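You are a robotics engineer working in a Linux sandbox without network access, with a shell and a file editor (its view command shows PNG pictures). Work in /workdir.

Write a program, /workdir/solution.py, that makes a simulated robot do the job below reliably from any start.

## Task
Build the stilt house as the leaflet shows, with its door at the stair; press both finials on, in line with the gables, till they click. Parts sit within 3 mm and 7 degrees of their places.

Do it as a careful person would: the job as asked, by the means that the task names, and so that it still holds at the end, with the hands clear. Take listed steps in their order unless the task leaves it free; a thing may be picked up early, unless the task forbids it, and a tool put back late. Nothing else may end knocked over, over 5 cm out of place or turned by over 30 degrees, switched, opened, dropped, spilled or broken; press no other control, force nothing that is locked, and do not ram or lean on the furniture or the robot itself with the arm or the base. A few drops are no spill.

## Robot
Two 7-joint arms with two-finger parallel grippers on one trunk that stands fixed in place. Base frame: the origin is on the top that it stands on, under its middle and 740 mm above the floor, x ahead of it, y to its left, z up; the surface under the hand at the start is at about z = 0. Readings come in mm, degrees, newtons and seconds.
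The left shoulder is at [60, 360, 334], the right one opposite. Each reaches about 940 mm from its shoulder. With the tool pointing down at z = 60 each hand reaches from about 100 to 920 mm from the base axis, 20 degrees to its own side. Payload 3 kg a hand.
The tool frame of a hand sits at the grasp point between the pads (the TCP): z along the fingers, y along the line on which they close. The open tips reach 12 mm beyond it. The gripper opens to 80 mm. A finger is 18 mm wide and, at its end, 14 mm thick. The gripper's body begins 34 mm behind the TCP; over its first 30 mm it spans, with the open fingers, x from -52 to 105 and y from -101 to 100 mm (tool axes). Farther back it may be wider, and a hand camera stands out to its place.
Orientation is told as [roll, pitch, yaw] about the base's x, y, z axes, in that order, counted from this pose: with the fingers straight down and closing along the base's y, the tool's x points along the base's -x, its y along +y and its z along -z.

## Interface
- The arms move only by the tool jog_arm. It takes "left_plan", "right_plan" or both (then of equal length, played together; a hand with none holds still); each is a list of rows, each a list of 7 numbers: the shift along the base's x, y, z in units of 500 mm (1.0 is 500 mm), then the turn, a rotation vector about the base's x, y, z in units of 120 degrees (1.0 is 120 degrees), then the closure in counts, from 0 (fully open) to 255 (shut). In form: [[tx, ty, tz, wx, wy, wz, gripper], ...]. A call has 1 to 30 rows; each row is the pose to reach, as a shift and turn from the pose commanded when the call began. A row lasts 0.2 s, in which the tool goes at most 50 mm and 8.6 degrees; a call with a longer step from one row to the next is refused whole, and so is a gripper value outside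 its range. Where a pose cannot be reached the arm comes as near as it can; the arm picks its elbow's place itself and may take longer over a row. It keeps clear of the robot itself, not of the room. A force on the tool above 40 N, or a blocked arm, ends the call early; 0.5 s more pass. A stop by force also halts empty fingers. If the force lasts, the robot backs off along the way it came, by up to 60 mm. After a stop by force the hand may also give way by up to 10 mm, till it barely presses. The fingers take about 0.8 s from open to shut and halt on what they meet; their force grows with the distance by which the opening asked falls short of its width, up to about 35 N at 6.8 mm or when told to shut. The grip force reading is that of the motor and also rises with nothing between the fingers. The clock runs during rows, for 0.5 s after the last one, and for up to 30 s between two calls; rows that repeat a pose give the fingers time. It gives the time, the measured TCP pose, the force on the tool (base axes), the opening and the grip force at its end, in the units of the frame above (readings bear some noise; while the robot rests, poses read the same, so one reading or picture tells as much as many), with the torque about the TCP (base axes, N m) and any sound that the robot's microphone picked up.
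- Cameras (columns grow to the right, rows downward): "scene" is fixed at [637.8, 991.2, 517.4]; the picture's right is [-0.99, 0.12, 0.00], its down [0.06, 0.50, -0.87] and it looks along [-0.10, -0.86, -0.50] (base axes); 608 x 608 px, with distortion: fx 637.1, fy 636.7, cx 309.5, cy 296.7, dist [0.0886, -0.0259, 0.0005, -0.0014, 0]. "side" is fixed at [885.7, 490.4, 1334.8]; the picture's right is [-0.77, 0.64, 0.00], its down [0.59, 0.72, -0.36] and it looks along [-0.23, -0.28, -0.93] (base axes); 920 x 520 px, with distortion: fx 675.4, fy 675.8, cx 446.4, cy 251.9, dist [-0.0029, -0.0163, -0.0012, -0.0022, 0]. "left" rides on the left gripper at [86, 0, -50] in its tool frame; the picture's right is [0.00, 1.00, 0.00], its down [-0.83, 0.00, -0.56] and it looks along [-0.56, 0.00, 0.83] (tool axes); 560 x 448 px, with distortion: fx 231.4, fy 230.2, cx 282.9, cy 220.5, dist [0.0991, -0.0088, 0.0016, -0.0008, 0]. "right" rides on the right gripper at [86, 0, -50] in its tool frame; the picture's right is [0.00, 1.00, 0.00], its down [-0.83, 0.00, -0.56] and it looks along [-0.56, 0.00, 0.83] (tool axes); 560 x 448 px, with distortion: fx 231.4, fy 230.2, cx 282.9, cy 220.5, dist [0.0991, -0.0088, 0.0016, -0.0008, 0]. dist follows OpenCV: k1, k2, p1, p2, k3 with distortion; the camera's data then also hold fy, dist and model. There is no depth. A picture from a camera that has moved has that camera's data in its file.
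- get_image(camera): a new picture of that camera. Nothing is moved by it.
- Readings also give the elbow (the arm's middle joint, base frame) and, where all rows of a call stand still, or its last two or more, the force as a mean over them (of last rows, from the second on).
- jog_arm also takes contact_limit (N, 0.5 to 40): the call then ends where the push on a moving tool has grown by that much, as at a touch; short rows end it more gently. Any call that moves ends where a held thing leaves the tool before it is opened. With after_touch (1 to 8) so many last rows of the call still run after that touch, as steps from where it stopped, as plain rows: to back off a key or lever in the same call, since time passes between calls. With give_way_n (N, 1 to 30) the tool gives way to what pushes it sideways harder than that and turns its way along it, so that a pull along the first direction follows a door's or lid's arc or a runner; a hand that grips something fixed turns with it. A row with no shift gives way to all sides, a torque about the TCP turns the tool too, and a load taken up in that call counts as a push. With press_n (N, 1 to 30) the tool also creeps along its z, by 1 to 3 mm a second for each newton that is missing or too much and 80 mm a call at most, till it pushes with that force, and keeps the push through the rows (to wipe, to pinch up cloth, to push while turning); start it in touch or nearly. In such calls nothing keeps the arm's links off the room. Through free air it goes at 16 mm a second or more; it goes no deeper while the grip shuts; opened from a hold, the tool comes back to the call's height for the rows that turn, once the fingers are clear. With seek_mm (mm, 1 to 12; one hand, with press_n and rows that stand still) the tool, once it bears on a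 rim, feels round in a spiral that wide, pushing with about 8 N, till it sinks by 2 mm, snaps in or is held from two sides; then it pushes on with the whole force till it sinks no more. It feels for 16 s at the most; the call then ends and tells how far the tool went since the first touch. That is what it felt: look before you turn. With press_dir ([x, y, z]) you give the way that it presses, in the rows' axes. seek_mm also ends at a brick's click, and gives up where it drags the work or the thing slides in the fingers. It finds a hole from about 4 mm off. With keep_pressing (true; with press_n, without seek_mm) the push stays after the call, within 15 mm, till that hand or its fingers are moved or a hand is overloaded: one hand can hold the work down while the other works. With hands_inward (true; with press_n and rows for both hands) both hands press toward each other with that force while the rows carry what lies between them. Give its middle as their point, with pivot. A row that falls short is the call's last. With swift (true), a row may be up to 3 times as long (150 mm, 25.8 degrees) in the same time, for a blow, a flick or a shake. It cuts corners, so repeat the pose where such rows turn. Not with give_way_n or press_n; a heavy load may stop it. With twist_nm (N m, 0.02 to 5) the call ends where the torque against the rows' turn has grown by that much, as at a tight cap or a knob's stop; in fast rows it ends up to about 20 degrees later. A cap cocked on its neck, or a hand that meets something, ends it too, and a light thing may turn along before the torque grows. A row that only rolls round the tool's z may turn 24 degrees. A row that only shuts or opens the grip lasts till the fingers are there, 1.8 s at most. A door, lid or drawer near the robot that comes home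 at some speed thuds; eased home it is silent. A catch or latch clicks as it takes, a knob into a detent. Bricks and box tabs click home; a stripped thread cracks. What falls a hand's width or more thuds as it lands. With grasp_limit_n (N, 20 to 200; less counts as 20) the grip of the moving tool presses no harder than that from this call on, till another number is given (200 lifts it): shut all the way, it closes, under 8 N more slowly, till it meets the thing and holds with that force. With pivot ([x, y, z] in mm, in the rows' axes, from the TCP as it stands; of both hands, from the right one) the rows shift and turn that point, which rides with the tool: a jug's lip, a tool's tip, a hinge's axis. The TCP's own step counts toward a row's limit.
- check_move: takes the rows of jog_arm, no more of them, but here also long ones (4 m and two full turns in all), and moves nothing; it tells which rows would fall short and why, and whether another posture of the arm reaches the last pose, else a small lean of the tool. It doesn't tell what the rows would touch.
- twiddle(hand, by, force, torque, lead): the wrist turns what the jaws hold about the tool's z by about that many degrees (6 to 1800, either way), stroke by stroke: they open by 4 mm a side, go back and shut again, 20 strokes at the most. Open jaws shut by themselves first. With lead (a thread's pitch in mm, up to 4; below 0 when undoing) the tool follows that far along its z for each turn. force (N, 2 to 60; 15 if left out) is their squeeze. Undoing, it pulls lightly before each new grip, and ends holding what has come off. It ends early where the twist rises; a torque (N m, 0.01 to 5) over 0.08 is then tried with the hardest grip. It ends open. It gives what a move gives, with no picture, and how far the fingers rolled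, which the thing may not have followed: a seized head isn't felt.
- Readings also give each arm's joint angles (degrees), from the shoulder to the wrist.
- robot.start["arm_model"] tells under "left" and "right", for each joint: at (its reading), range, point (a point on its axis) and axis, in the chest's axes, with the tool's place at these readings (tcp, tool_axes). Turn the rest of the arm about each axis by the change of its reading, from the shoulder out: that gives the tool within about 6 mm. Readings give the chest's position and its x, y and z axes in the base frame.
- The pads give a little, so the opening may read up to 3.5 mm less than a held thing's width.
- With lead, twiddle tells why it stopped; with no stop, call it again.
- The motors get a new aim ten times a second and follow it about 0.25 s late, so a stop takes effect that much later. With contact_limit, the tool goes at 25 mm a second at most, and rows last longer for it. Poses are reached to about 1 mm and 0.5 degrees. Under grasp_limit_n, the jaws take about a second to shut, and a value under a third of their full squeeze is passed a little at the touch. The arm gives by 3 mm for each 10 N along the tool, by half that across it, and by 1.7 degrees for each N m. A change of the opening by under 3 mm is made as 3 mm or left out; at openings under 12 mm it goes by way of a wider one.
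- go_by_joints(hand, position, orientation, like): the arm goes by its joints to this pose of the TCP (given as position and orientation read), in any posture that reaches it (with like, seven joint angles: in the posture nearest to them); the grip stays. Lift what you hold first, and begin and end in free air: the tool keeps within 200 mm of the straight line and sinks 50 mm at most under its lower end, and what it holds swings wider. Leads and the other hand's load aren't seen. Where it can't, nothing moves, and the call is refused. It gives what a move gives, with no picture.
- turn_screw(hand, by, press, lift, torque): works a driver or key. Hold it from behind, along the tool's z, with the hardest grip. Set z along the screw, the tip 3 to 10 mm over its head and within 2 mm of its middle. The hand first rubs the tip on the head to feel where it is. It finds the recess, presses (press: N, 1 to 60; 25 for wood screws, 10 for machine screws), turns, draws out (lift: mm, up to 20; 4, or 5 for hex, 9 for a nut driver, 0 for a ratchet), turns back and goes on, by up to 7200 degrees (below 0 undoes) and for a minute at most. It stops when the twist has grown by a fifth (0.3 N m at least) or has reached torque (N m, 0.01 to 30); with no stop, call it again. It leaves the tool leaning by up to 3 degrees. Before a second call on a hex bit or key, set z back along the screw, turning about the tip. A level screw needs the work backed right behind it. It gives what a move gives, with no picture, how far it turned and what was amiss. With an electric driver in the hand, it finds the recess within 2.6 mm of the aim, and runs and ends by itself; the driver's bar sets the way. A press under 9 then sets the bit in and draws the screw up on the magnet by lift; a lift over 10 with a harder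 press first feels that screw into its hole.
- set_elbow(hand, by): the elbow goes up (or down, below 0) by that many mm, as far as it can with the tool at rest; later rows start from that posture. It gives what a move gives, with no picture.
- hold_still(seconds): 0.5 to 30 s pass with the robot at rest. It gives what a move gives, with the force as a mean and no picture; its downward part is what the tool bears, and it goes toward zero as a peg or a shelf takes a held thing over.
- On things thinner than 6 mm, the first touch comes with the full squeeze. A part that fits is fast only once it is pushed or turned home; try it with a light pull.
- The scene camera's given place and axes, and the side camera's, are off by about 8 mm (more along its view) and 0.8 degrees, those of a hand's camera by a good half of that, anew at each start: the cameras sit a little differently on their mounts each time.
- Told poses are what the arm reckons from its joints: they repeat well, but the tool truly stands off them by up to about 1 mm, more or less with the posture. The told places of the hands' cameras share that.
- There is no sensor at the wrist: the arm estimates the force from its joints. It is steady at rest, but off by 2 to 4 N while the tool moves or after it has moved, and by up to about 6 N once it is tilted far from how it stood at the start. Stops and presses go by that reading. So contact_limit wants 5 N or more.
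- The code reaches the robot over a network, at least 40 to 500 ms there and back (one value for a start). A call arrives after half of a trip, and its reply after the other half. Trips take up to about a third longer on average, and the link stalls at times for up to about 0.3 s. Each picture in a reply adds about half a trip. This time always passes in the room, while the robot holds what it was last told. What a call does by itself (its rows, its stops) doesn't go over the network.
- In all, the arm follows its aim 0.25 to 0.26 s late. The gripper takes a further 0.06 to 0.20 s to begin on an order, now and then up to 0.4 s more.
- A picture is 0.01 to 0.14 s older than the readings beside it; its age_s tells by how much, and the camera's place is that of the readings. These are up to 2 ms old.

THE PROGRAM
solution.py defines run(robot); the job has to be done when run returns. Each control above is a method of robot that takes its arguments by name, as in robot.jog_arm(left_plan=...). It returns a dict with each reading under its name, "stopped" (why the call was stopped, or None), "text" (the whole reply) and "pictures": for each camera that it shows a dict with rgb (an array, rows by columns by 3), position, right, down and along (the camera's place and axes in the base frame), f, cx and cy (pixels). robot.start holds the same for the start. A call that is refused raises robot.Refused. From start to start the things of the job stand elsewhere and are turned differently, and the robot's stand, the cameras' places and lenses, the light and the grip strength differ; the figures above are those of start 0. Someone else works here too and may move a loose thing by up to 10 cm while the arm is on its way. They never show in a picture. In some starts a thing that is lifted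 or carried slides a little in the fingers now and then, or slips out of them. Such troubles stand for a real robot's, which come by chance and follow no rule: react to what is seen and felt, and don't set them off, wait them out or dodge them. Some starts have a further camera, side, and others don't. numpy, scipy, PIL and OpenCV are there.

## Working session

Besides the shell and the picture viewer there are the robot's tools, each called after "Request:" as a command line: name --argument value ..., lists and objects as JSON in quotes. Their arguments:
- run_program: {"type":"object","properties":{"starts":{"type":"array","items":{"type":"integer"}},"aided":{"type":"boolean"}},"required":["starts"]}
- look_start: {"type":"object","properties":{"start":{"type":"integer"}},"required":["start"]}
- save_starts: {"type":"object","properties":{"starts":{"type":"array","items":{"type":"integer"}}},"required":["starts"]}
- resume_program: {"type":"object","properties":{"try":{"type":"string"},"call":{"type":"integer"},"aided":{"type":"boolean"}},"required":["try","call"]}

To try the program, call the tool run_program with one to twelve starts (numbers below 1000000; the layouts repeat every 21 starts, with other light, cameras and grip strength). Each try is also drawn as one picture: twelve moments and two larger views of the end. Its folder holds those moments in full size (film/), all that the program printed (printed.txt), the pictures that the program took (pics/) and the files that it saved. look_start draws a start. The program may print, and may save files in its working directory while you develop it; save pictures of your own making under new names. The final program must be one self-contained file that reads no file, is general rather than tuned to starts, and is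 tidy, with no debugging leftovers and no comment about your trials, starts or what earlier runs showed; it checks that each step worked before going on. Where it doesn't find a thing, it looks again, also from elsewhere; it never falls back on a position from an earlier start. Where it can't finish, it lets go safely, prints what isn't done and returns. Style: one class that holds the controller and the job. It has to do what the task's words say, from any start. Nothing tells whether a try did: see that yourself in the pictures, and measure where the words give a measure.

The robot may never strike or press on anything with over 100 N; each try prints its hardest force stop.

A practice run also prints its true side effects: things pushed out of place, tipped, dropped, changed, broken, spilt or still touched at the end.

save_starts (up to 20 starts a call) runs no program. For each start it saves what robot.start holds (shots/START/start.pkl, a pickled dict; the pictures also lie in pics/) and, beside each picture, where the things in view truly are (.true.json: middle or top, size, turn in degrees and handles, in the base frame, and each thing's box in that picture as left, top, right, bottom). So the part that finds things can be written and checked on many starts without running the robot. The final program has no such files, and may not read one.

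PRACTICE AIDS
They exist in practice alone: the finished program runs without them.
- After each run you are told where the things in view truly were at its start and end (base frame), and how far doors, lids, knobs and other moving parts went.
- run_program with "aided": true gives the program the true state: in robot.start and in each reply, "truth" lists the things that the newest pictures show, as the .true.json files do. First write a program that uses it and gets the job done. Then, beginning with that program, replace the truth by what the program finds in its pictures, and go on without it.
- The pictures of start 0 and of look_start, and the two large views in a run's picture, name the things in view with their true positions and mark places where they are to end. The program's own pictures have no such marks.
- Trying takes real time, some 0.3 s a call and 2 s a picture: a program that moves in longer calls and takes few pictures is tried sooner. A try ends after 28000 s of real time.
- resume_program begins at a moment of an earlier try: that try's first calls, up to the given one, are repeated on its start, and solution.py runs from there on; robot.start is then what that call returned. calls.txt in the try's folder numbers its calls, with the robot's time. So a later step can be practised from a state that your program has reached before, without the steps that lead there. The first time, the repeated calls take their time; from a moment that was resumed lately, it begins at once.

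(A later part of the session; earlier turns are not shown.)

```bash
cd /workdir; f(){ echo "#### $1"; grep -v "  check\|find level\|load m\|^ press\|views 3" runs/029_start$1/log.txt | awk -v p="$2" '$0~p{on=1} on' | head -$3 | cut -c1-150; }; f 22 "== gable 7" 14; f 25 "== jar" 14; f 21 "== window wall" 75
```

```text
#### 22
== gable 7 @call 207 t=413
 plan left c18 w5 lean 0/0 open 25/21
 [211] confirm m0.45 [ 0.5 -0.1  0. ] [-0.   0.  -0.2]
   [218] jog_arm stopped=None heard: thud
   [219] jog_arm stopped=None heard: thud
DROP injected at call 219 [524.  46. 242.]
 [219] MISS gable by lose m0.45 at [524.3  45.4 215.3] held
Trying again: the gable has left the fingers.
  [236] best place gable m0.25 views 6 [ 457.9 -118.2   51.6] [0.12, -0.89, -0.44]
  [243] best place gable m0.27 views 5 [ 449.6 -118.6   44.7] [0.04, -0.86, -0.5]
  [252] best place gable m0.05 views 9 [523.3  40.2 165.8] [-0.06, -0.01, 1.0]
Not done, since the gable is not found again. Not in place: gable, gable, jar, stair, roof, finial, finial.
END clock 546 cpu 88 real 754 calls 256
MISHAPS [('door wall', 1), ('gable', 1)] OPEN ['gable', 'gable', 'jar', 'stair', 'roof', 'finial', 'finial']
#### 25
== jar 9 @call 461 t=824
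 plan left c86 w29 lean 40/40 open 49/45
 [466] confirm m0.71 [ 0.8 -0.7 -0. ] [-0.  0.  0.]
   [471] jog_arm stopped=None heard: thud, thud, thud, thud
   [472] jog_arm stopped=None heard: thud, thud
DROP injected at call 472 [712. 331. 240.]
 [472] MISS jar by lose m0.71 at [709.6 333.3 231.8] held
Trying again: the jar has left the fingers.
  [488] best place jar m0.18 views 6 [446.  353.9  16.5] [0.0, -0.0, 1.0]
  [494] best place jar m0.18 views 9 [447.3 349.6  16.5] [-0.0, -0.0, 1.0]
Not done, since the jar is not found again. Not in place: jar, stair, roof, finial, finial.
END clock 907 cpu 139 real 1280 calls 499
MISHAPS [('floor', 1), ('window wall', 1), ('door wall', 3), ('gable', 1), ('jar', 1)] OPEN ['jar', 'stair', 'roof', 'finial', 'finial']
#### 21
== window wall 5 @call 164 t=302
 plan right c28 w5 lean 10/10 open 25/21
 [170] confirm m0.63 [ 0.3 -0.1  0.1] [-0.  0. -0.]
DROP injected at call 176 [ 559. -155.  170.]
 [176] MISS window wall by lose m0.63 at [ 558.1 -109.8  149.4] held
Trying again: the window wall has left the fingers.
  [188] best place window wall m0.89 views 5 [ 535.  -100.    16.7] [-1.0, 0.0, 0.0]
 [188] MISS gable by check_things m0.61 at [ 502.  -109.7   57.9] 
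 [188] MISS board by check_things m0.64 at [556.   97.2   8.6] 
  [199] best place gable m0.82 views 5 [ 496.1 -108.8   56.9] [-0.13, -0.0, 0.99]
  [212] best place board m0.85 views 5 [556.2  97.    8.5] [-0.0, 0.01, 1.0]
== window wall 5 @call 212 t=404
 [212] drag window wall from [ 535.  -100.    16.7] by [  0. -30.   0.]
 plan right c0 w0 lean 0/0 open 0/0
 [217] confirm m0.94 [ 1.  -0.2  0.9] [-0.   0.1 -0.1]
   [219] jog_arm stopped=stopped in row 20 (right hand): the force on the tool changed by as much as was asked; the commanded pose now lies on the row
  stroke True [ 564.3 -127.9   33.1] [-3.1  3.7  4. ]
 [221] MISS window wall by lose m0.94 at [ 535.9 -127.8   18.6] 
Trying again: the window wall had to be drawn out.
  [236] best place window wall m0.89 views 5 [ 535.4 -100.5   16.6] [-1.0, 0.0, -0.0]
 [236] MISS floor by check_things m0.82 at [563.6  75.6  85.3] 
  [249] best place floor m0.83 views 5 [563.9  74.9  83. ] [-0.0, 0.0, 1.0]
== window wall 5 @call 249 t=492
 [249] drag window wall from [ 535.4 -100.5   16.6] by [  0. -30.   0.]
 plan right c0 w0 lean 0/0 open 0/0
 [253] confirm m0.93 [ 0.7 -0.3  1. ] [-0.   0.1 -0.3]
   [255] jog_arm stopped=stopped in row 20 (right hand): the force on the tool changed by as much as was asked; the commanded pose now lies on the row
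   [256] jog_arm stopped=stopped in row 11 (right hand): the force on the tool passed its limit at 40 N (the readings are from after the stop); the co
  stroke False [ 564.5 -125.7   33. ] [-1.2  1.1 -0.6]
 [257] MISS window wall by lose m0.93 at [ 536.1 -125.6   18.5] 
Trying again: the window wall had to be drawn out.
  [272] best place window wall m0.89 views 5 [536.  -99.   16.7] [-1.0, 0.0, -0.0]
 [272] MISS board by check_things m0.67 at [556.2  97.   10. ] 
 [272] MISS floor by check_things m0.81 at [563.9  74.9  83. ] 
  [288] best place board m0.61 views 5 [556.1  96.9   8.3] [-0.0, 0.01, 1.0]
  [299] best place floor m0.81 views 5 [563.8  74.8  83.1] [-0.0, 0.0, 1.0]
== window wall 5 @call 299 t=609
 [299] drag window wall from [536.  -99.   16.7] by [  0. -30.   0.]
 plan right c0 w0 lean 0/0 open 0/0
 [303] confirm m0.94 [ 0.6 -0.3  1. ] [-0.   0.1 -0.2]
   [305] jog_arm stopped=stopped in row 20 (right hand): the force on the tool changed by as much as was asked; the commanded pose now lies on the row
  stroke True [ 557.  -148.1   33.2] [-1.   3.6  5.2]
 [307] MISS window wall by lose m0.94 at [ 537.  -128.    18.7] 
Trying again: the window wall had to be drawn out.
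  [323] best place window wall m0.89 views 5 [ 535.4 -100.5   16.7] [-1.0, 0.0, -0.0]
 [323] MISS board by check_things m0.64 at [556.1  96.9   9.6] 
 [323] MISS floor by check_things m0.82 at [563.8  74.8  83.1] 
  [337] best place board m0.62 views 5 [556.1  97.    8.4] [-0.0, 0.01, 1.0]
  [348] best place floor m0.83 views 5 [563.9  74.9  83. ] [-0.0, 0.0, 1.0]
== window wall 5 @call 348 t=723
 [348] drag window wall from [ 535.4 -100.5   16.7] by [  0. -30.   0.]
 plan right c0 w0 lean 0/0 open 0/0
 [352] confirm m0.90 [ 0.5 -0.2  1.1] [-0.   0.  -0.2]
   [354] jog_arm stopped=stopped in row 20 (right hand): the force on the tool changed by as much as was asked; the commanded pose now lies on the row
  stroke True [ 565.2 -129.    33.3] [-3.9  3.7  4.7]
 [356] MISS window wall by lose m0.90 at [ 536.9 -128.9   18.7] 
Trying again: the window wall had to be drawn out.
  [372] best place window wall m0.90 views 5 [ 536.1 -100.5   16.7] [-1.0, 0.0, -0.0]
 [372] MISS board by check_things m0.66 at [556.1  97.    9.9] 
 [372] MISS floor by check_things m0.84 at [563.9  74.9  83. ] 
  [386] best place board m0.63 views 5 [556.3  97.1   8.5] [-0.0, 0.01, 1.0]
  [397] best place floor m0.81 views 5 [564.   74.9  83.1] [-0.0, 0.0, 1.0]
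== window wall 5 @call 397 t=833
 [397] drag window wall from [ 536.1 -100.5   16.7] by [  0. -30.   0.]
 plan right c0 w0 lean 0/0 open 0/0
 [401] confirm m0.94 [ 0.6 -0.7  1. ] [-0.   0.1 -0.2]
   [403] jog_arm stopped=stopped in row 20 (right hand): the force on the tool changed by as much as was asked; the commanded pose now lies on the row
  stroke True [ 556.4 -110.9   32.5] [-3.3  2.5  4.3]
 [405] MISS window wall by lose m0.94 at [ 536.2 -130.9   17.7] 
Trying again: the window wall had to be drawn out.
  [420] best place window wall m0.89 views 5 [ 537.3 -100.6   16.7] [-1.0, 0.0, 0.0]
 [420] MISS board by check_things m0.67 at [556.3  97.1   9.7] 
 [420] MISS floor by check_things m0.84 at [564.   74.9  83.1] 
  [436] best place board m0.62 views 5 [556.3  97.1   8.5] [-0.0, 0.01, 1.0]
  [447] best place floor m0.83 views 5 [564.   74.7  83.1] [-0.0, 0.0, 1.0]
```

```bash
cd /workdir/dev; python pics.py 029_start21 177 217; cp ../v/a.png ../v/b.png; python pics.py 029_start21 217 236
```

```text
(no output)
```

View /workdir/v/a.png

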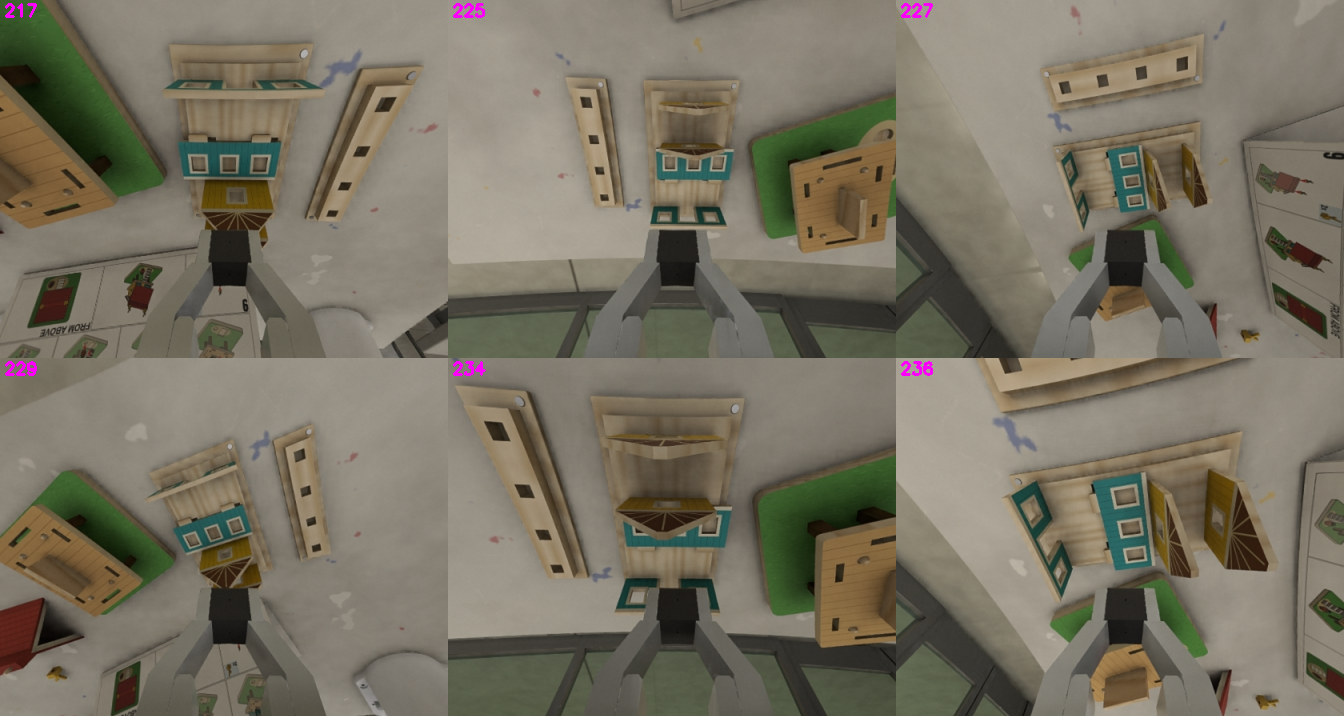

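```bash
cd /workdir; f(){ echo "#### $1"; grep -v "  check\|find level\|load m\|^ press\|views 3\|jog_arm stopped=stopped in row.*changed by\|Trying\|^==" runs/029_start$1/log.txt | awk -v p="$2" '$0~p{on=1} on' | head -$3 | cut -c1-130; }; f 24 "MISS window wall" 120
```

```text
#### 24
 [210] MISS window wall by lose m0.52 at [562.3  20.4 219.5] held
  [225] best place window wall m0.78 views 5 [585.4 -20.6  29.5] [0.92, 0.1, 0.39]
 plan left c11 w5 lean 0/0 open 25/21
 [232] confirm m0.50 [0.2 0.3 0.1] [ 0.  -0.   0.2]
 lower 2.8 F [ 0.2 -0.1 -0.2] off [ 0.2 -0.4  2.8]
 put down [540. 390.   8.]
 [244] drag window wall from [585.4 -20.6  29.5] by [-58.   15.5   0. ]
 plan right c0 w0 lean 0/0 open 0/0
 [248] confirm m0.89 [-0.2 -1.1  0.1] [ 0.1  0.  -0.1]
  stroke True [556.8 -13.8  38.9] [ 2.4 -2.2  2.6]
  stroke True [528.1  -6.1  37.5] [ 2.3 -2.2  3.2]
 [253] MISS window wall by lose m0.89 at [528.1  -6.1  19.5] 
  [268] best place window wall m0.89 views 5 [584.5 -21.7  29.2] [0.92, 0.1, 0.37]
 [268] MISS door wall by check_things m0.77 at [612.8 -61.3  37.1] 
  [281] best place door wall m0.67 views 5 [615.8 -62.5  38. ] [0.13, 0.0, 0.99]
 [281] drag window wall from [584.5 -21.7  29.2] by [-30.   0.   0.]
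 plan right c0 w0 lean 0/0 open 0/0
 [284] confirm m0.89 [ 0.2 -0.  -0.2] [0.  0.  0.1]
  stroke True [554.5 -21.8  38.9] [ 1.1 -1.4  0.9]
 [288] MISS window wall by lose m0.89 at [554.5 -21.8  20.6] 
  [303] best place window wall m0.88 views 5 [584.3 -21.3  28.3] [0.93, 0.09, 0.36]
 [303] drag window wall from [584.3 -21.3  28.3] by [-30.   0.   0.]
 plan right c0 w0 lean 0/0 open 0/0
 [306] confirm m0.88 [-0.2 -0.   0. ] [0.  0.  0.1]
  stroke True [554.1 -20.7  33.4] [2.8 0.  1.8]
 [310] MISS window wall by lose m0.88 at [554.1 -20.7  15.2] 
  [325] best place window wall m0.86 views 5 [575.7 -20.6  20.8] [1.0, 0.08, 0.0]
 [325] MISS door wall by check_things m0.72 at [615.8 -62.5  38. ] 
  [338] best place door wall m0.66 views 5 [612.9 -62.4  38. ] [-0.01, 0.0, 1.0]
 [338] drag window wall from [575.7 -20.6  20.8] by [-21.2  21.2   0. ]
 plan right c0 w0 lean 20/20 open 0/0
 [342] confirm m0.93 [-0.2 -0.4 -0.4] [ 0. -0. -0.]
  stroke True [529.2   3.5  31.8] [2.  0.8 3.3]
 [346] MISS window wall by lose m0.93 at [553.9   0.4  14.8] 
  [367] best place window wall m0.79 views 5 [565.3  -8.2  19.9] [1.0, 0.07, 0.01]
 plan right c182 w58 lean 11/11 open 74/74
 [370] confirm m0.89 [-0.3 -1.2  0.5] [ 0.1 -0.  -0. ]
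 [375] hand over right w58 > w5
 lower -0.2 F [ 1.8 -1.8  3.1] off [ 0.3  0.2 -0.1]
 [407] seat m0.86 [ 0.  -0.2 -0.1] [-0.   0.  -0.1]
 plan left c14 w5 lean 0/0 open 25/21
 [414] confirm m0.55 [0.3 1.  0.1] [ 0.   0.  -0.1]
DROP injected at call 420 [621.  92. 177.]
 [420] MISS door wall by lose m0.55 at [621.   91.5 154.7] held
  [432] best place door wall m0.65 views 5 [628.9  43.6  42.6] [-0.02, -0.18, 0.98]
 plan left c14 w5 lean 11/0 open 25/21
 [436] confirm m0.58 [-0.3 -0.2  0.1] [ 0.  -0.  -0.1]
 lower 0.3 F [0.  0.6 1.7] off [0.8 0.  0.3]
 [453] seat m0.70 [0.1 0.  0.3] [ 0.   0.1 -0.2]
 plan left c0 w5 lean 0/0 open 25/21
 [458] confirm m0.58 [ 0.2 -1.4  0.1] [ 0.   0.  -0.4]
 lower 0.1 F [0.5 2.  4.9] off [-0.2  0.6  0.1]
 [476] seat m0.80 [ 0.4 -0.1  0.4] [ 0.1 -0.1 -0.2]
 plan left c11 w5 lean 0/0 open 25/21
 [481] confirm m0.51 [0.3 0.1 0. ] [ 0.   0.  -0.1]
   [486] jog_arm stopped=None heard: thud
DROP injected at call 487 [483. -20. 310.]
 [487] MISS gable by lose m0.51 at [483.2 -20.6 281.8] held
  [499] best place gable m0.81 views 5 [591.5 -32.8  19.3] [0.96, -0.29, -0.0]
 [499] drag gable from [591.5 -32.8  19.3] by [-15. -26.   0.]
 plan right c0 w0 lean 0/0 open 0/0
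 [505] confirm m0.77 [0.  0.3 0.4] [-0.   0.   0.1]
  stroke True [577.8 -55.6  32.4] [0.6 5.1 2.7]
 [509] MISS gable by lose m0.77 at [577.8 -55.6  17.9] 
  [521] best place gable m0.80 views 5 [587.3 -40.1  19.5] [0.97, -0.23, -0.0]
 [521] drag gable from [587.3 -40.1  19.5] by [-29.   -7.8   0. ]
 plan right c0 w0 lean 0/0 open 0/0
 [525] confirm m0.83 [-0.4 -0.4 -0.5] [-0.   0.1  0.2]
  stroke True [560.7 -47.7  32. ] [ 3.3 -0.3  5. ]
 [529] MISS gable by lose m0.83 at [560.7 -47.7  17.4] 
  [542] best place gable m0.80 views 5 [566.8 -45.7  19.3] [0.97, -0.22, -0.01]
 [542] drag gable from [566.8 -45.7  19.3] by [-26.  15.   0.]
 plan right c0 w0 lean 0/0 open 0/0
 [546] confirm m0.80 [-0.  -0.1  0. ] [-0.  -0.   0.3]
  stroke True [543.5 -31.1  32.8] [ 5.8 -3.3  3.6]
 [550] MISS gable by lose m0.80 at [543.5 -31.1  18.2] 
  [565] best place gable m0.81 views 5 [550.6 -32.8  19.4] [0.99, -0.17, -0.0]
 [565] drag gable from [550.6 -32.8  19.4] by [ 0. 30.  0.]
 plan right c0 w0 lean 0/0 open 0/0
 [568] confirm m0.83 [-0.2 -0.1  0.1] [0.  0.  0.2]
  stroke True [550.8  -3.5  32.4] [-0.5 -3.3  4.8]
 [572] MISS gable by lose m0.83 at [550.8  -3.5  17.8] 
  [586] best place gable m0.78 views 5 [551.1  -4.5  17.7] [0.99, -0.12, 0.04]
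 plan right c166 w36 lean 29/29 open 42/42
 [589] confirm m0.76 [-0.9  0.6 -0.1] [-0.   0.  -0.1]
 [594] MISS gable by lose m0.76 at [550.1  -4.   17.5] 
  [607] best place gable m0.80 views 5 [551.2  -4.3  17.6] [0.99, -0.12, 0.04]
 plan right c172 w36 lean 23/23 open 42/42
 [612] confirm m0.81 [-0.5  0.5 -0.1] [ 0.   0.  -0.2]
 [617] MISS gable by lose m0.81 at [550.7  -4.   17.5] 
  [632] best place gable m0.79 views 5 [551.1  -0.6  16.4] [1.0, -0.08, 0.03]
 plan left c163 w36 lean 22/22 open 42/42
 [636] confirm m0.79 [ 0.3  1.5 -0. ] [ 0.  -0.   0.1]
   [640] jog_arm stopped=stopped in row 3 (left hand): the held thing left the tool; the commanded pose is now the measured one
 [640] MISS gable by lose m0.79 at [550.5   3.3  23.5] held
  [656] best place gable m0.66 views 5 [551.5  -4.9  17.6] [1.0, 0.01, -0.03]
 plan right c136 w36 lean 36/36 open 46/46
 [661] confirm m0.85 [-0.9 -0.8 -0.2] [-0.   0.   0.5]
 [666] MISS gable by lose m0.85 at [550.6  -5.3  17.7] 
  [681] best place gable m0.81 views 5 [551.3  -5.7  17.9] [1.0, 0.03, -0.01]
 plan right c166 w36 lean 36/36 open 42/42
 [684] confirm m0.76 [-1.   0.3 -0.3] [-0.   0.  -0.1]
 [689] MISS gable by lose m0.76 at [550.3  -5.5  17.5] 
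  [702] best place gable m0.80 views 5 [551.2  -5.7  17.8] [1.0, 0.03, -0.01]
 plan right c169 w36 lean 36/36 open 42/42
 [707] confirm m0.85 [-0.8  0.3 -0.3] [-0.  0.  0.]
 [712] MISS gable by lose m0.85 at [550.4  -5.4  17.5] 
  [727] best place gable m0.80 views 5 [551.2  -5.7  17.9] [1.0, 0.03, -0.01]
 plan left c129 w36 lean 29/29 open 42/42
 [732] confirm m0.80 [-0.5  1.  -0.2] [-0.   0.  -0.1]
 [737] MISS gable by lose m0.80 at [550.8  -4.8  17.7] 
Not done, since the gable is not felt where it was seen. Not in place: gable, jar, stair, roof, finial, finial.
END clock 1398 cpu 198 real 1618 calls 739
MISHAPS [('floor', 2), ('window wall', 5), ('door wall', 1), ('gable', 12)] OPEN ['gable', 'jar', 'stair', 'roof', 'finial', 'fini
```

```bash
cd /workdir; ls; ls dev src; wc -l src/*
```

```text
dev
pics
runs
shots
solution.py
src
start0
v
dev:
base.py
build.sh
calls.py
dbg.py
disc.py
e.py
ed.py
eye005L.pkl
eye006.pkl
eyes.pkl
fake.py
ff.sh
geo.py
harness.py
lb.py
loadset.py
logs.py
meas.py
mos.py
off.py
pics.py
rp.py
sn.py
survey_dev.py
t1.py
t2.py
t3.py
t4.py
t5.py
t6.py
t7.py
tries.py
x_drop.py
x_hand.py

src:
p0_head.py
p1_geometry.py
p2_shapes.py
p3_arm.py
p4_motion.py
p5_views.py
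p6_search.py
p7_room.py
p8_plan.py
p90_stock.py
p91_handle.py
p92_job.py
    65 src/p0_head.py
    74 src/p1_geometry.py
   244 src/p2_shapes.py
   124 src/p3_arm.py
    70 src/p4_motion.py
   235 src/p5_views.py
   225 src/p6_search.py
   217 src/p7_room.py
   402 src/p8_plan.py
   212 src/p90_stock.py
   308 src/p91_handle.py
   201 src/p92_job.py
  2377 total
```

```bash
cd /workdir; cat src/p0_head.py src/p1_geometry.py src/p2_shapes.py
```

```text
"""Builds the stilt house with two arms and their hand cameras.

Every part is known by its shape. Its place is found by laying that shape over the pictures;
grips and ways are then chosen so that hands and arms stay clear of all that stands about.
Lengths are in mm, angles in degrees, and a pose is a 4 x 4 matrix in the base frame.
"""
import contextlib
import functools
import heapq
import itertools
from types import SimpleNamespace as Record

import cv2
import numpy as np
from numpy.linalg import inv, norm
from scipy.ndimage import maximum_filter, uniform_filter
from scipy.spatial import ConvexHull
from scipy.spatial.distance import cdist
from scipy.spatial.transform import Rotation


class StiltHouseBuilder:
    """The controller of both arms, and the job that it does."""

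    HANDS = ("left", "right")
    TOOL_DOWN = np.diag([-1.0, 1.0, -1.0, 1.0])
    CAMERA_PLACE = np.array([86.0, 0.0, -50.0])
    # The ranges of hue and of saturation, and the most brightness, where the table counts as white.
    TINTS = {"any": (0, 0, 1, 0, 0), "grey": (-60, 300, 0, 0.16, 2), "pale": (28, 65, 0.12, 0.33, 2),
             "green": (80, 135, 0.2, 1, 2), "teal": (140, 195, 0.2, 1, 2), "red": (-12, 12, 0.4, 1, 2),
             "clay": (8, 31, 0.28, 0.9, 2), "brown": (10, 62, 0.27, 0.8, 0.66),
             "tan": (30, 39.5, 0.3, 0.55, 2), "yellow": (38, 52, 0.36, 1, 2)}
    COLOURS = list(TINTS)
    DEPTH_GRID = 4
    RACKS = {"wall rack": ("window wall", "door wall", "gable", "gable"), "stilt rack": ("stilt",) * 4}
    FIXTURES = (*RACKS, "leaflet")
    # Whence each hand looks over its side: the point aimed at, distance, heading and dip.
    OUTLOOKS = {"right": [((500, -170, 0), 400, 10, 72), ((520, -170, 0), 400, 90, 65),
                          ((490, -130, 0), 420, 160, 58)],
                "left": [((580, 430, 0), 400, 0, 75), ((600, 450, 0), 400, -70, 80),
                         ((520, 200, 0), 420, -90, 70), ((320, 430, 0), 420, -170, 62),
                         ((330, 130, 50), 420, -160, 60)]}
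    CUBE_EDGES = np.array([np.roll((share, a, b), k) for a in (0, 1) for b in (0, 1)
                           for k in range(3) for share in np.linspace(0, 1, 30)])
    # How far aside of its aim, along the pads, a part is set in at each try.
    NUDGES = (0, 0, 1.5, -1.5)
    LEAST_MERIT = 0.35
    PASSING_SLACK = 12
    SHALLOW = (9.6, 10.4, 11.2, 12)
    FAIR_COST = 150
    TRAVEL_GAP = 14.0
    FULL_OPENING = 80.0
    ROW_SHIFT, ROW_TURN = 45.0, 8.0

    def __init__(self, robot):
        self.robot = robot
        self.random = np.random.default_rng(0)
        self.shapes = self.make_shapes()
        self.arms = {hand: self.make_arm(hand) for hand in self.HANDS}
        self.feet = self.foot_balls()
        self.things, self.missing, self.seats = [], [], []
        self.board = self.table = None
        self.clicked = False
        self.note_readings(robot.start)

    # ------------------------------------------------------------------ geometry

    @staticmethod
    def pose(place=(0, 0, 0), turn=(0, 0, 0)):
        """The pose with this place and this rotation vector; both may be stacks."""
        place, turn = np.broadcast_arrays(np.asarray(place, float), np.asarray(turn, float))
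        result = np.zeros(place.shape[:-1] + (4, 4))
        result[..., :3, :3] = Rotation.from_rotvec(np.radians(turn)).as_matrix()
        result[..., :3, 3] = place
        result[..., 3, 3] = 1
        return result

    @staticmethod
    def carry(pose, points):
        """Points of a pose's own frame in the outer frame."""
        return points @ pose[:3, :3].T + pose[:3, 3]

    @staticmethod
    def difference(start, end):
        """The shift and the rotation vector that lead from one pose to another."""
        turn = cv2.Rodrigues(end[:3, :3] @ start[:3, :3].T)[0].ravel()
        return end[:3, 3] - start[:3, 3], np.degrees(turn)

    @staticmethod
    def unit(vectors):
        return vectors / (norm(vectors, axis=-1, keepdims=True) + 1e-9)

    @staticmethod
    def lean(pose, axis=(0, 0, 1)):
        """The angle between a pose's z and an axis."""
        return np.degrees(np.arccos(np.clip(pose[..., :3, 2] @ axis, -1, 1)))

    def moved(self, pose, shift=(0, 0, 0), turn=(0, 0, 0)):
        """A pose turned about its own origin and shifted, both in the outer axes."""
        result = self.pose(turn=turn) @ pose
        result[..., :3, 3] = pose[..., :3, 3] + shift
        return result

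    def raised(self, pose, height):
        return self.moved(pose, (0, 0, height))

    def spun(self, yaw):
        return self.pose(turn=(0, 0, yaw))

    @staticmethod
    def rectangle(x, y, width, height):
        return np.array([[-1, -1], [1, -1], [1, 1], [-1, 1]]) * (width / 2, height / 2) + (x, y)

    @staticmethod
    def oval(x, y, radii, corners=16):
        angles = np.arange(corners) * 2 * np.pi / corners
        return np.column_stack([np.cos(angles), np.sin(angles)]) * radii + (x, y)

    def rounded(self, width, height, radius):
        middles = self.rectangle(0, 0, width - 2 * radius, height - 2 * radius)
        points = np.vstack([self.oval(x, y, radius) for x, y in middles])
        return points[ConvexHull(points).vertices]

    @staticmethod
    def on_plane(outline, level, axis=2):
        return np.insert(np.asarray(outline, float), axis, level, axis=1)

    def prism(self, outline, low, high, axis=2):
        return np.vstack([self.on_plane(outline, level, axis) for level in (low, high)])

    def turned(self, profile, x=0, y=0):
        """The corners of a round solid, from pairs of radius and height."""
        return np.vstack([self.on_plane(self.oval(x, y, radius), z) for radius, z in profile])

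    @staticmethod
    def depth_in(planes, points):
        """How deep points lie in a convex solid; negative outside."""
        return -(planes[:, :3] @ points.T + planes[:, 3:]).max(axis=0)

    # ------------------------------------------------------------------ the parts' shapes

    def make_shape(self, solids, paint, lines=(), step=1.5, symmetry=1, **facts):
        """Samples the edges and the skin of a union of convex solids.

        paint names the colour at a point with a normal; lines are outlines on the faces,
        each with its face's normal; facts are kept with the shape.
        """
        hulls = [ConvexHull(corners) for corners in solids]
        planes = [np.unique(hull.equations.round(4), axis=0) for hull in hulls]
        edges, skin = [], []
        for index, hull in enumerate(hulls):
            others = planes[:index] + planes[index + 1:]
            edges.append(self.outer_edges(hull, others, step))
            skin.append(self.outer_skin(hull, others, 2 * step))
        for outline, normal in lines:
            ends = np.roll(outline, -1, axis=0) if len(outline) > 2 else outline[1:]
            edges += [self.edge_samples(a, b, normal, normal, step) for a, b in zip(outline, ends)]
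        edges, skin = (self.random.permutation(np.vstack(rows)) for rows in (edges, skin))
        colours = np.array([self.COLOURS.index(paint(row[:3], row[3:])) for row in skin])
        painted = np.nonzero(colours)[0]
        ranks = [np.count_nonzero(colours[:k] == colours[k]) for k in painted]
        spots = painted[np.argsort(ranks, kind="stable")]
        corners = np.vstack(solids)
        low, high = corners.min(axis=0), corners.max(axis=0)
        return Record(planes=planes, edges=edges, skin=skin[spots], colours=colours[spots],
                      corners=corners,
                      cloud=np.float32(np.vstack([corners, edges[:, :3], skin[:, :3]]).T.copy()),
                      step=step,
                      middle=(low + high) / 2, half=(high - low) / 2,
                      radius=norm(high - low) / 2, grasps=None,
                      twins=[self.spun(360 * k / symmetry) for k in range(symmetry)], **facts)

    def edge_samples(self, start, end, normal, other_normal, step):
        """Rows of point, direction and the normals of the two faces that meet there."""
        count = max(1, round(norm(end - start) / step))
        points = start + np.outer((np.arange(count) + 0.5) / count, end - start)
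        rest = np.concatenate([self.unit(end - start), normal, other_normal])
        return np.hstack([points, np.tile(rest, (count, 1))])

    def covered(self, solids, points):
        return np.any([self.depth_in(planes, points) > 0 for planes in solids]
                      + [np.zeros(len(points), bool)], axis=0)

    def outer_edges(self, hull, others, step):
        """A solid's edges, without those that are buried or where a face goes on flat."""
        normals, rows = hull.equations[:, :3], []
        for face, neighbours in enumerate(hull.neighbors):
            for corner, other in enumerate(neighbours):
                if other > face and normals[face] @ normals[other] < 0.9999:
                    start, end = hull.points[np.delete(hull.simplices[face], corner)]
                    rows.append(self.edge_samples(start, end, normals[face], normals[other], step))
        rows = np.vstack(rows)
        points, first, second = rows[:, :3], rows[:, 6:9], rows[:, 9:]
        keep = ~(self.covered(others, points + 0.2 * first)
                 & self.covered(others, points + 0.2 * second))
        for face, other in ((first, second), (second, first)):
            beyond = points + 0.5 * self.unit(other - face * (face * other).sum(1)[:, None])
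            keep &= (self.covered(others, beyond + 0.1 * face)
                     | ~self.covered(others, beyond - 0.1 * face))
        return rows[keep]

    def some_faces(self, hull, count):
        """Faces of a solid, drawn by lot in keeping with their sizes."""
        triangles = hull.points[hull.simplices]
        areas = norm(np.cross(*(triangles[:, k] - triangles[:, 0] for k in (1, 2))), axis=1)
        return self.random.choice(len(areas), count, p=areas / areas.sum())

    def outer_skin(self, hull, others, step):
        """Rows of point and normal, strewn over the free faces of a solid."""
        faces = self.some_faces(hull, int(hull.area / step ** 2))
        shares = self.random.dirichlet((1, 1, 1), len(faces))
        points = np.einsum("nk,nkd->nd", shares, hull.points[hull.simplices[faces]])
        normals = hull.equations[faces, :3]
        return np.hstack([points, normals])[~self.covered(others, points + 0.2 * normals)]

    def make_shapes(self):
        return {"board": self.board_shape(), "stilt": self.stilt_shape(),
                "floor": self.floor_shape(), "window wall": self.wall_shape(door=False),
                "door wall": self.wall_shape(door=True), "gable": self.gable_shape(),
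                "jar": self.jar_shape(), "stair": self.stair_shape(), "roof": self.roof_shape(),
                "finial": self.finial_shape(), "leaflet": self.leaflet_shape(),
                "stilt rack": self.rack_shape(178, 30, 18), "wall rack": self.rack_shape(197, 104, 16)}

    def rack_shape(self, length, width, height):
        solids = [self.prism(self.rectangle(0, 0, length, width), 4, height),
                  self.prism(self.rectangle(0, 0, length + 20, width + 20), 0, 4)]
        return self.make_shape(solids, lambda *_: "pale", step=2)

    def on_top(self, outlines, height, up=1.0):
        return [(self.on_plane(outline, height), np.array([0, 0, up])) for outline in outlines]

    def on_both_faces(self, outlines):
        return [(self.on_plane(outline, 2.5 * side, 1), np.array([0, side, 0.0]))
                for outline in outlines for side in (-1, 1)]

    def board_shape(self):
        holes = [self.rectangle(x, y, 12.4, 12.4) for x in (-44, 44) for y in (2, 44)]
        yard = self.oval(15.3, -60.9, (53.3, 30.5), 48)
        marks = [self.rectangle(0, -53.5, 33, 55), self.oval(47, -62, 10.4, 24)]
        marks += [np.array(pair) for pair in zip(yard, np.roll(yard, -1, axis=0))
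                  if abs(pair[0][0] + pair[1][0]) > 36 or pair[0][1] < -60]

        def paint(point, normal):
            if normal[2] < 0.5:
                return "any"
            in_yard = norm((point[:2] - (15.3, -60.9)) / (53.3, 30.5)) < 1
            return "pale" if in_yard else "green"

        return self.make_shape([self.prism(self.rounded(190, 190, 11.6), 0, 18)], paint,
                               self.on_top(holes + marks, 18), step=3, colour="green")

    def stilt_shape(self):
        solids = [self.prism(self.rectangle(0, 0, 11.8, 11.8), 0, 60),
                  self.turned([(3.4, 60), (3.4, 68), (1.7, 71)])]
        return self.make_shape(solids, lambda point, _: "brown" if point[2] < 60.1 else "any",
                               colour="brown", symmetry=4, pinches=[
                                   ((0, 0, z), axis, 12, (0, 7, 11, 15)) for z in (50, 40, 25, 10)
                                   for axis in np.eye(3)[:2]]
                               + [((0, 0, 35.5), (0, 0, 1), 71, (7, 10))])

    def floor_shape(self):
        signs = list(itertools.product((-1, 1), repeat=2))
        holes = [self.oval(44 * x, 21 * y, 3.7, 12) for x, y in signs]
        holes += [self.rectangle(34 * x, 35.5 * y, 20.4, 5.4) for x, y in signs]
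        holes += [self.rectangle(x, 0, 5.4, 36.4) for x in (-59.5, 59.5)]
        solids = [self.prism(self.rounded(142, 96, 3), 0, 8),
                  self.prism(self.rectangle(0, 0, 55.8, 5.8), 8, 36)]
        return self.make_shape(
            solids, lambda point, normal: "tan" if abs(normal[2]) > 0.5 and point[2] < 9 else "any",
            self.on_top(holes, 8) + self.on_top(holes, 0, -1), step=2.5, colour="tan", symmetry=2,
            pinches=[((x, 0, 24), (0, 1, 0), 6, (0, 5)) for x in (0, -15, 15)])

    def windows(self, places):
        return [self.rectangle(x, 28, *size) for x in places for size in ((22.5, 26.6), (16, 20))]

    def wall_shape(self, door):
        places = (-36, 36) if door else (-36, 0, 36)
        outlines = self.windows(places) + [[(-56, 45.6), (56, 45.6)]]
        boards = [self.rectangle(0, 25, 111.8, 50)]
        if door:
            outlines += [[(x, 0), (x, 42)] for x in (-15.2, 15.2)] + [[(-15, 42), (15, 42)]]
            boards = [self.rectangle(x, 25, 43.9, 50) for x in (-33.95, 33.95)]
            boards.append(self.rectangle(0, 44.5, 24, 11))
        boards += [self.rectangle(x, -4, 20, 8) for x in (-34, 34)]

        def paint(point, normal):
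            x, _, z = point
            framed = min(abs(x - place) for place in places) < 12 and abs(z - 28) < 14
            framed |= door and abs(x) < 16
            return "any" if framed or abs(normal[1]) < 0.5 or not 0 < z < 45 else "teal"

        by_faces = [(x, 42) for x in (0, -18, 18, -45, 45)] + [(x, 4) for x in (-45, 45)]
        by_edges = [(-34, 21, 58), (34, 21, 58), (-56, 25, 50), (56, 25, 50),
                    (0, 44.5, 11) if door else (0, 25, 50)]
        return self.make_shape([self.prism(board, -2.5, 2.5, 1) for board in boards], paint,
                               self.on_both_faces(outlines), step=2, colour="teal", symmetry=2,
                               pinches=[((x, 0, z), (0, 1, 0), 5, (0,)) for x, z in by_faces]
                               + [((x, 0, z), (0, 0, 1), width, self.SHALLOW) for x, z, width in by_edges])

    def gable_shape(self):
        outline = [(-38.9, 0), (38.9, 0), (38.9, 50), (3, 93), (-3, 93), (-38.9, 50)]
        boards = [outline, self.rectangle(0, -4, 36, 8)]
        outlines = self.windows([0]) + [[(-39, 46.8), (39, 46.8)], [(-36, 52), (36, 52)]]

        def paint(point, normal):
            x, _, z = point
            framed = abs(x) < 12 and abs(z - 28) < 14
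            return "any" if framed or abs(normal[1]) < 0.5 or not 0 < z < 46 else "yellow"

        return self.make_shape([self.prism(board, -2.5, 2.5, 1) for board in boards], paint,
                               self.on_both_faces(outlines), step=2, colour="yellow", symmetry=2,
                               pinches=[((x, 0, z), (0, 1, 0), 5, (0,))
                                        for x, z in ((0, 70), (0, 78), (0, 87), (-28, 45), (28, 45), (0, 4))]
                               + [((0, 0, -11.5), (1, 0, 0), 36, self.SHALLOW)])

    def jar_shape(self):
        profiles = ([(9.6, 0), (9.6, 5)], [(9.6, 5), (14.5, 16), (14.5, 23.5), (9.1, 30)],
                    [(9.1, 30), (10.6, 33)])
        return self.make_shape([self.turned(profile) for profile in profiles],
                               lambda _, normal: "clay" if abs(normal[2]) < 0.9 else "any",
                               self.on_top([self.oval(0, 0, 8)], 33), colour="clay", symmetry=24,
                               pinches=[((0, 0, 20), (x, y, 0), 29, (0, 5))
                                        for x, y in self.oval(0, 0, 1, 24)[:12]]
                               + [((0, 0, 16.5), (0, 0, 1), 33, (3,))])

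    def stair_shape(self):
        heights = 15 + 10.5 * np.arange(5)
        solids = [self.prism(self.rectangle(0, 10.8 * (k - 2), 32, 10.8), 0, height)
                  for k, height in enumerate(heights)]
        return self.make_shape(solids, lambda _, normal: "grey" if normal[1] > -0.5 else "any",
                               colour="grey", pinches=[((0, y, z), (1, 0, 0), 32, (0, 6))
                                                       for y, z in ((8, 36), (0, 28), (16, 46))]
                               + [((0, 0, 10), (0, 1, 0), 54, (10, 16)), ((0, 21.6, 28.5), (0, 0, 1), 57, (0, 10))])

    def roof_shape(self):
        solids = [self.prism([(-8, 60.8), (8, 60.8), (8, 82), (-8, 82)], -71, 71, 0)]
        for side in (-1, 1):
            slope = [(59.1 * side, 0), (53.9 * side, 0), (0, 64.1), (0, 70.3)]
            solids += [self.prism(slope, -71, 71, 0),
                       self.turned([(3, 82), (3, 88), (1.8, 90)], 57 * side)]

        def paint(point, normal):
            return "red" if point[2] < 82.1 and normal[2] > -0.1 else "any"

        return self.make_shape(solids, paint, step=2.5, colour="red", symmetry=2,
                               pinches=[((x, 0, 76), (0, 1, 0), 16, (0, 4)) for x in (0, -20, 20)]
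                               + [((x, 48 * side, 10), (0, 0.766 * side, 0.643), 4, (0,))
                                  for x in (0, -60, 60) for side in (-1, 1)])

    def finial_shape(self):
        solids = [self.prism(self.rectangle(0, 0, 16, 16), 0, 12)]
        for side in (-1, 1):
            along = np.array([side * np.sin(np.radians(35.5)), np.cos(np.radians(35.5))])
            across = np.array([along[1], -along[0]])
            arm = [(0, 17.6) + along * a + across * b for a in (-8.5, 18.85) for b in (-2.25, 2.25)]
            solids.append(self.prism(arm, -2, 2, 0))
        slanting = [(np.array([0, 1.5, 16.4]), np.array([0, 0.581, 0.814]), 37.8),
                    (np.array([0, 0, 6.0]), np.array([0, 0.927, 0.375]), 19.3)]
        socket = (self.on_plane(self.oval(0, 0, 3.15, 12), 0), np.array([0, 0, -1.0]))
        return self.make_shape(solids, lambda *_: "yellow", [socket], step=1, colour="yellow",
                               symmetry=2, pinches=[((0, 0, z), axis, 16, (3, 6, 9, 12))
                                                    for z in (9, 11) for axis in np.eye(3)[:2]]
                               + [((0, 0, 17.1), (0, 0, 1), 34.3, (6, 9, 12))]
                               + [(point * (1, side, 1), axis * (1, side, 1), width, (7, 10), self.FAIR_COST)
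                                  for point, axis, width in slanting for side in (-1, 1)])

    def leaflet_shape(self):
        solids = [self.prism([(-96, 0), (96, 0), (-55, 264), (-60, 264)], -210, 210, 1)]
        face = self.pose((96, 0, 0), (0, -29.8, 0)) @ self.pose(turn=(69.3, 69.3, 69.3))
        prints = [("red", 127, 56, 24), ("red", -25, 64, 12), ("red", 153, 149, 10),
                  ("green", -150, 228, 16), ("green", -50, 208, 14), ("green", -152, 116, 14),
                  ("green", 50, 206, 12), ("green", 152, 204, 10)]

        def paint(point, normal):
            place = self.carry(inv(face), point)[:2]
            gap, colour = min((norm(place - (x, y)) - size, tint) for tint, x, y, size in prints)
            facing = normal @ face[:3, 2] > 0.9
            return colour if facing and gap < 0 else "grey" if facing and gap > 40 else "any"

        outlines = [self.rectangle(127, 47.5, 68, 69), self.rectangle(127.5, 56.5, 53, 43)]
        lines = [(self.carry(face, self.on_plane(outline, 0)), face[:3, 2]) for outline in outlines]
        return self.make_shape(solids, paint, lines, step=4, colour="red")
```

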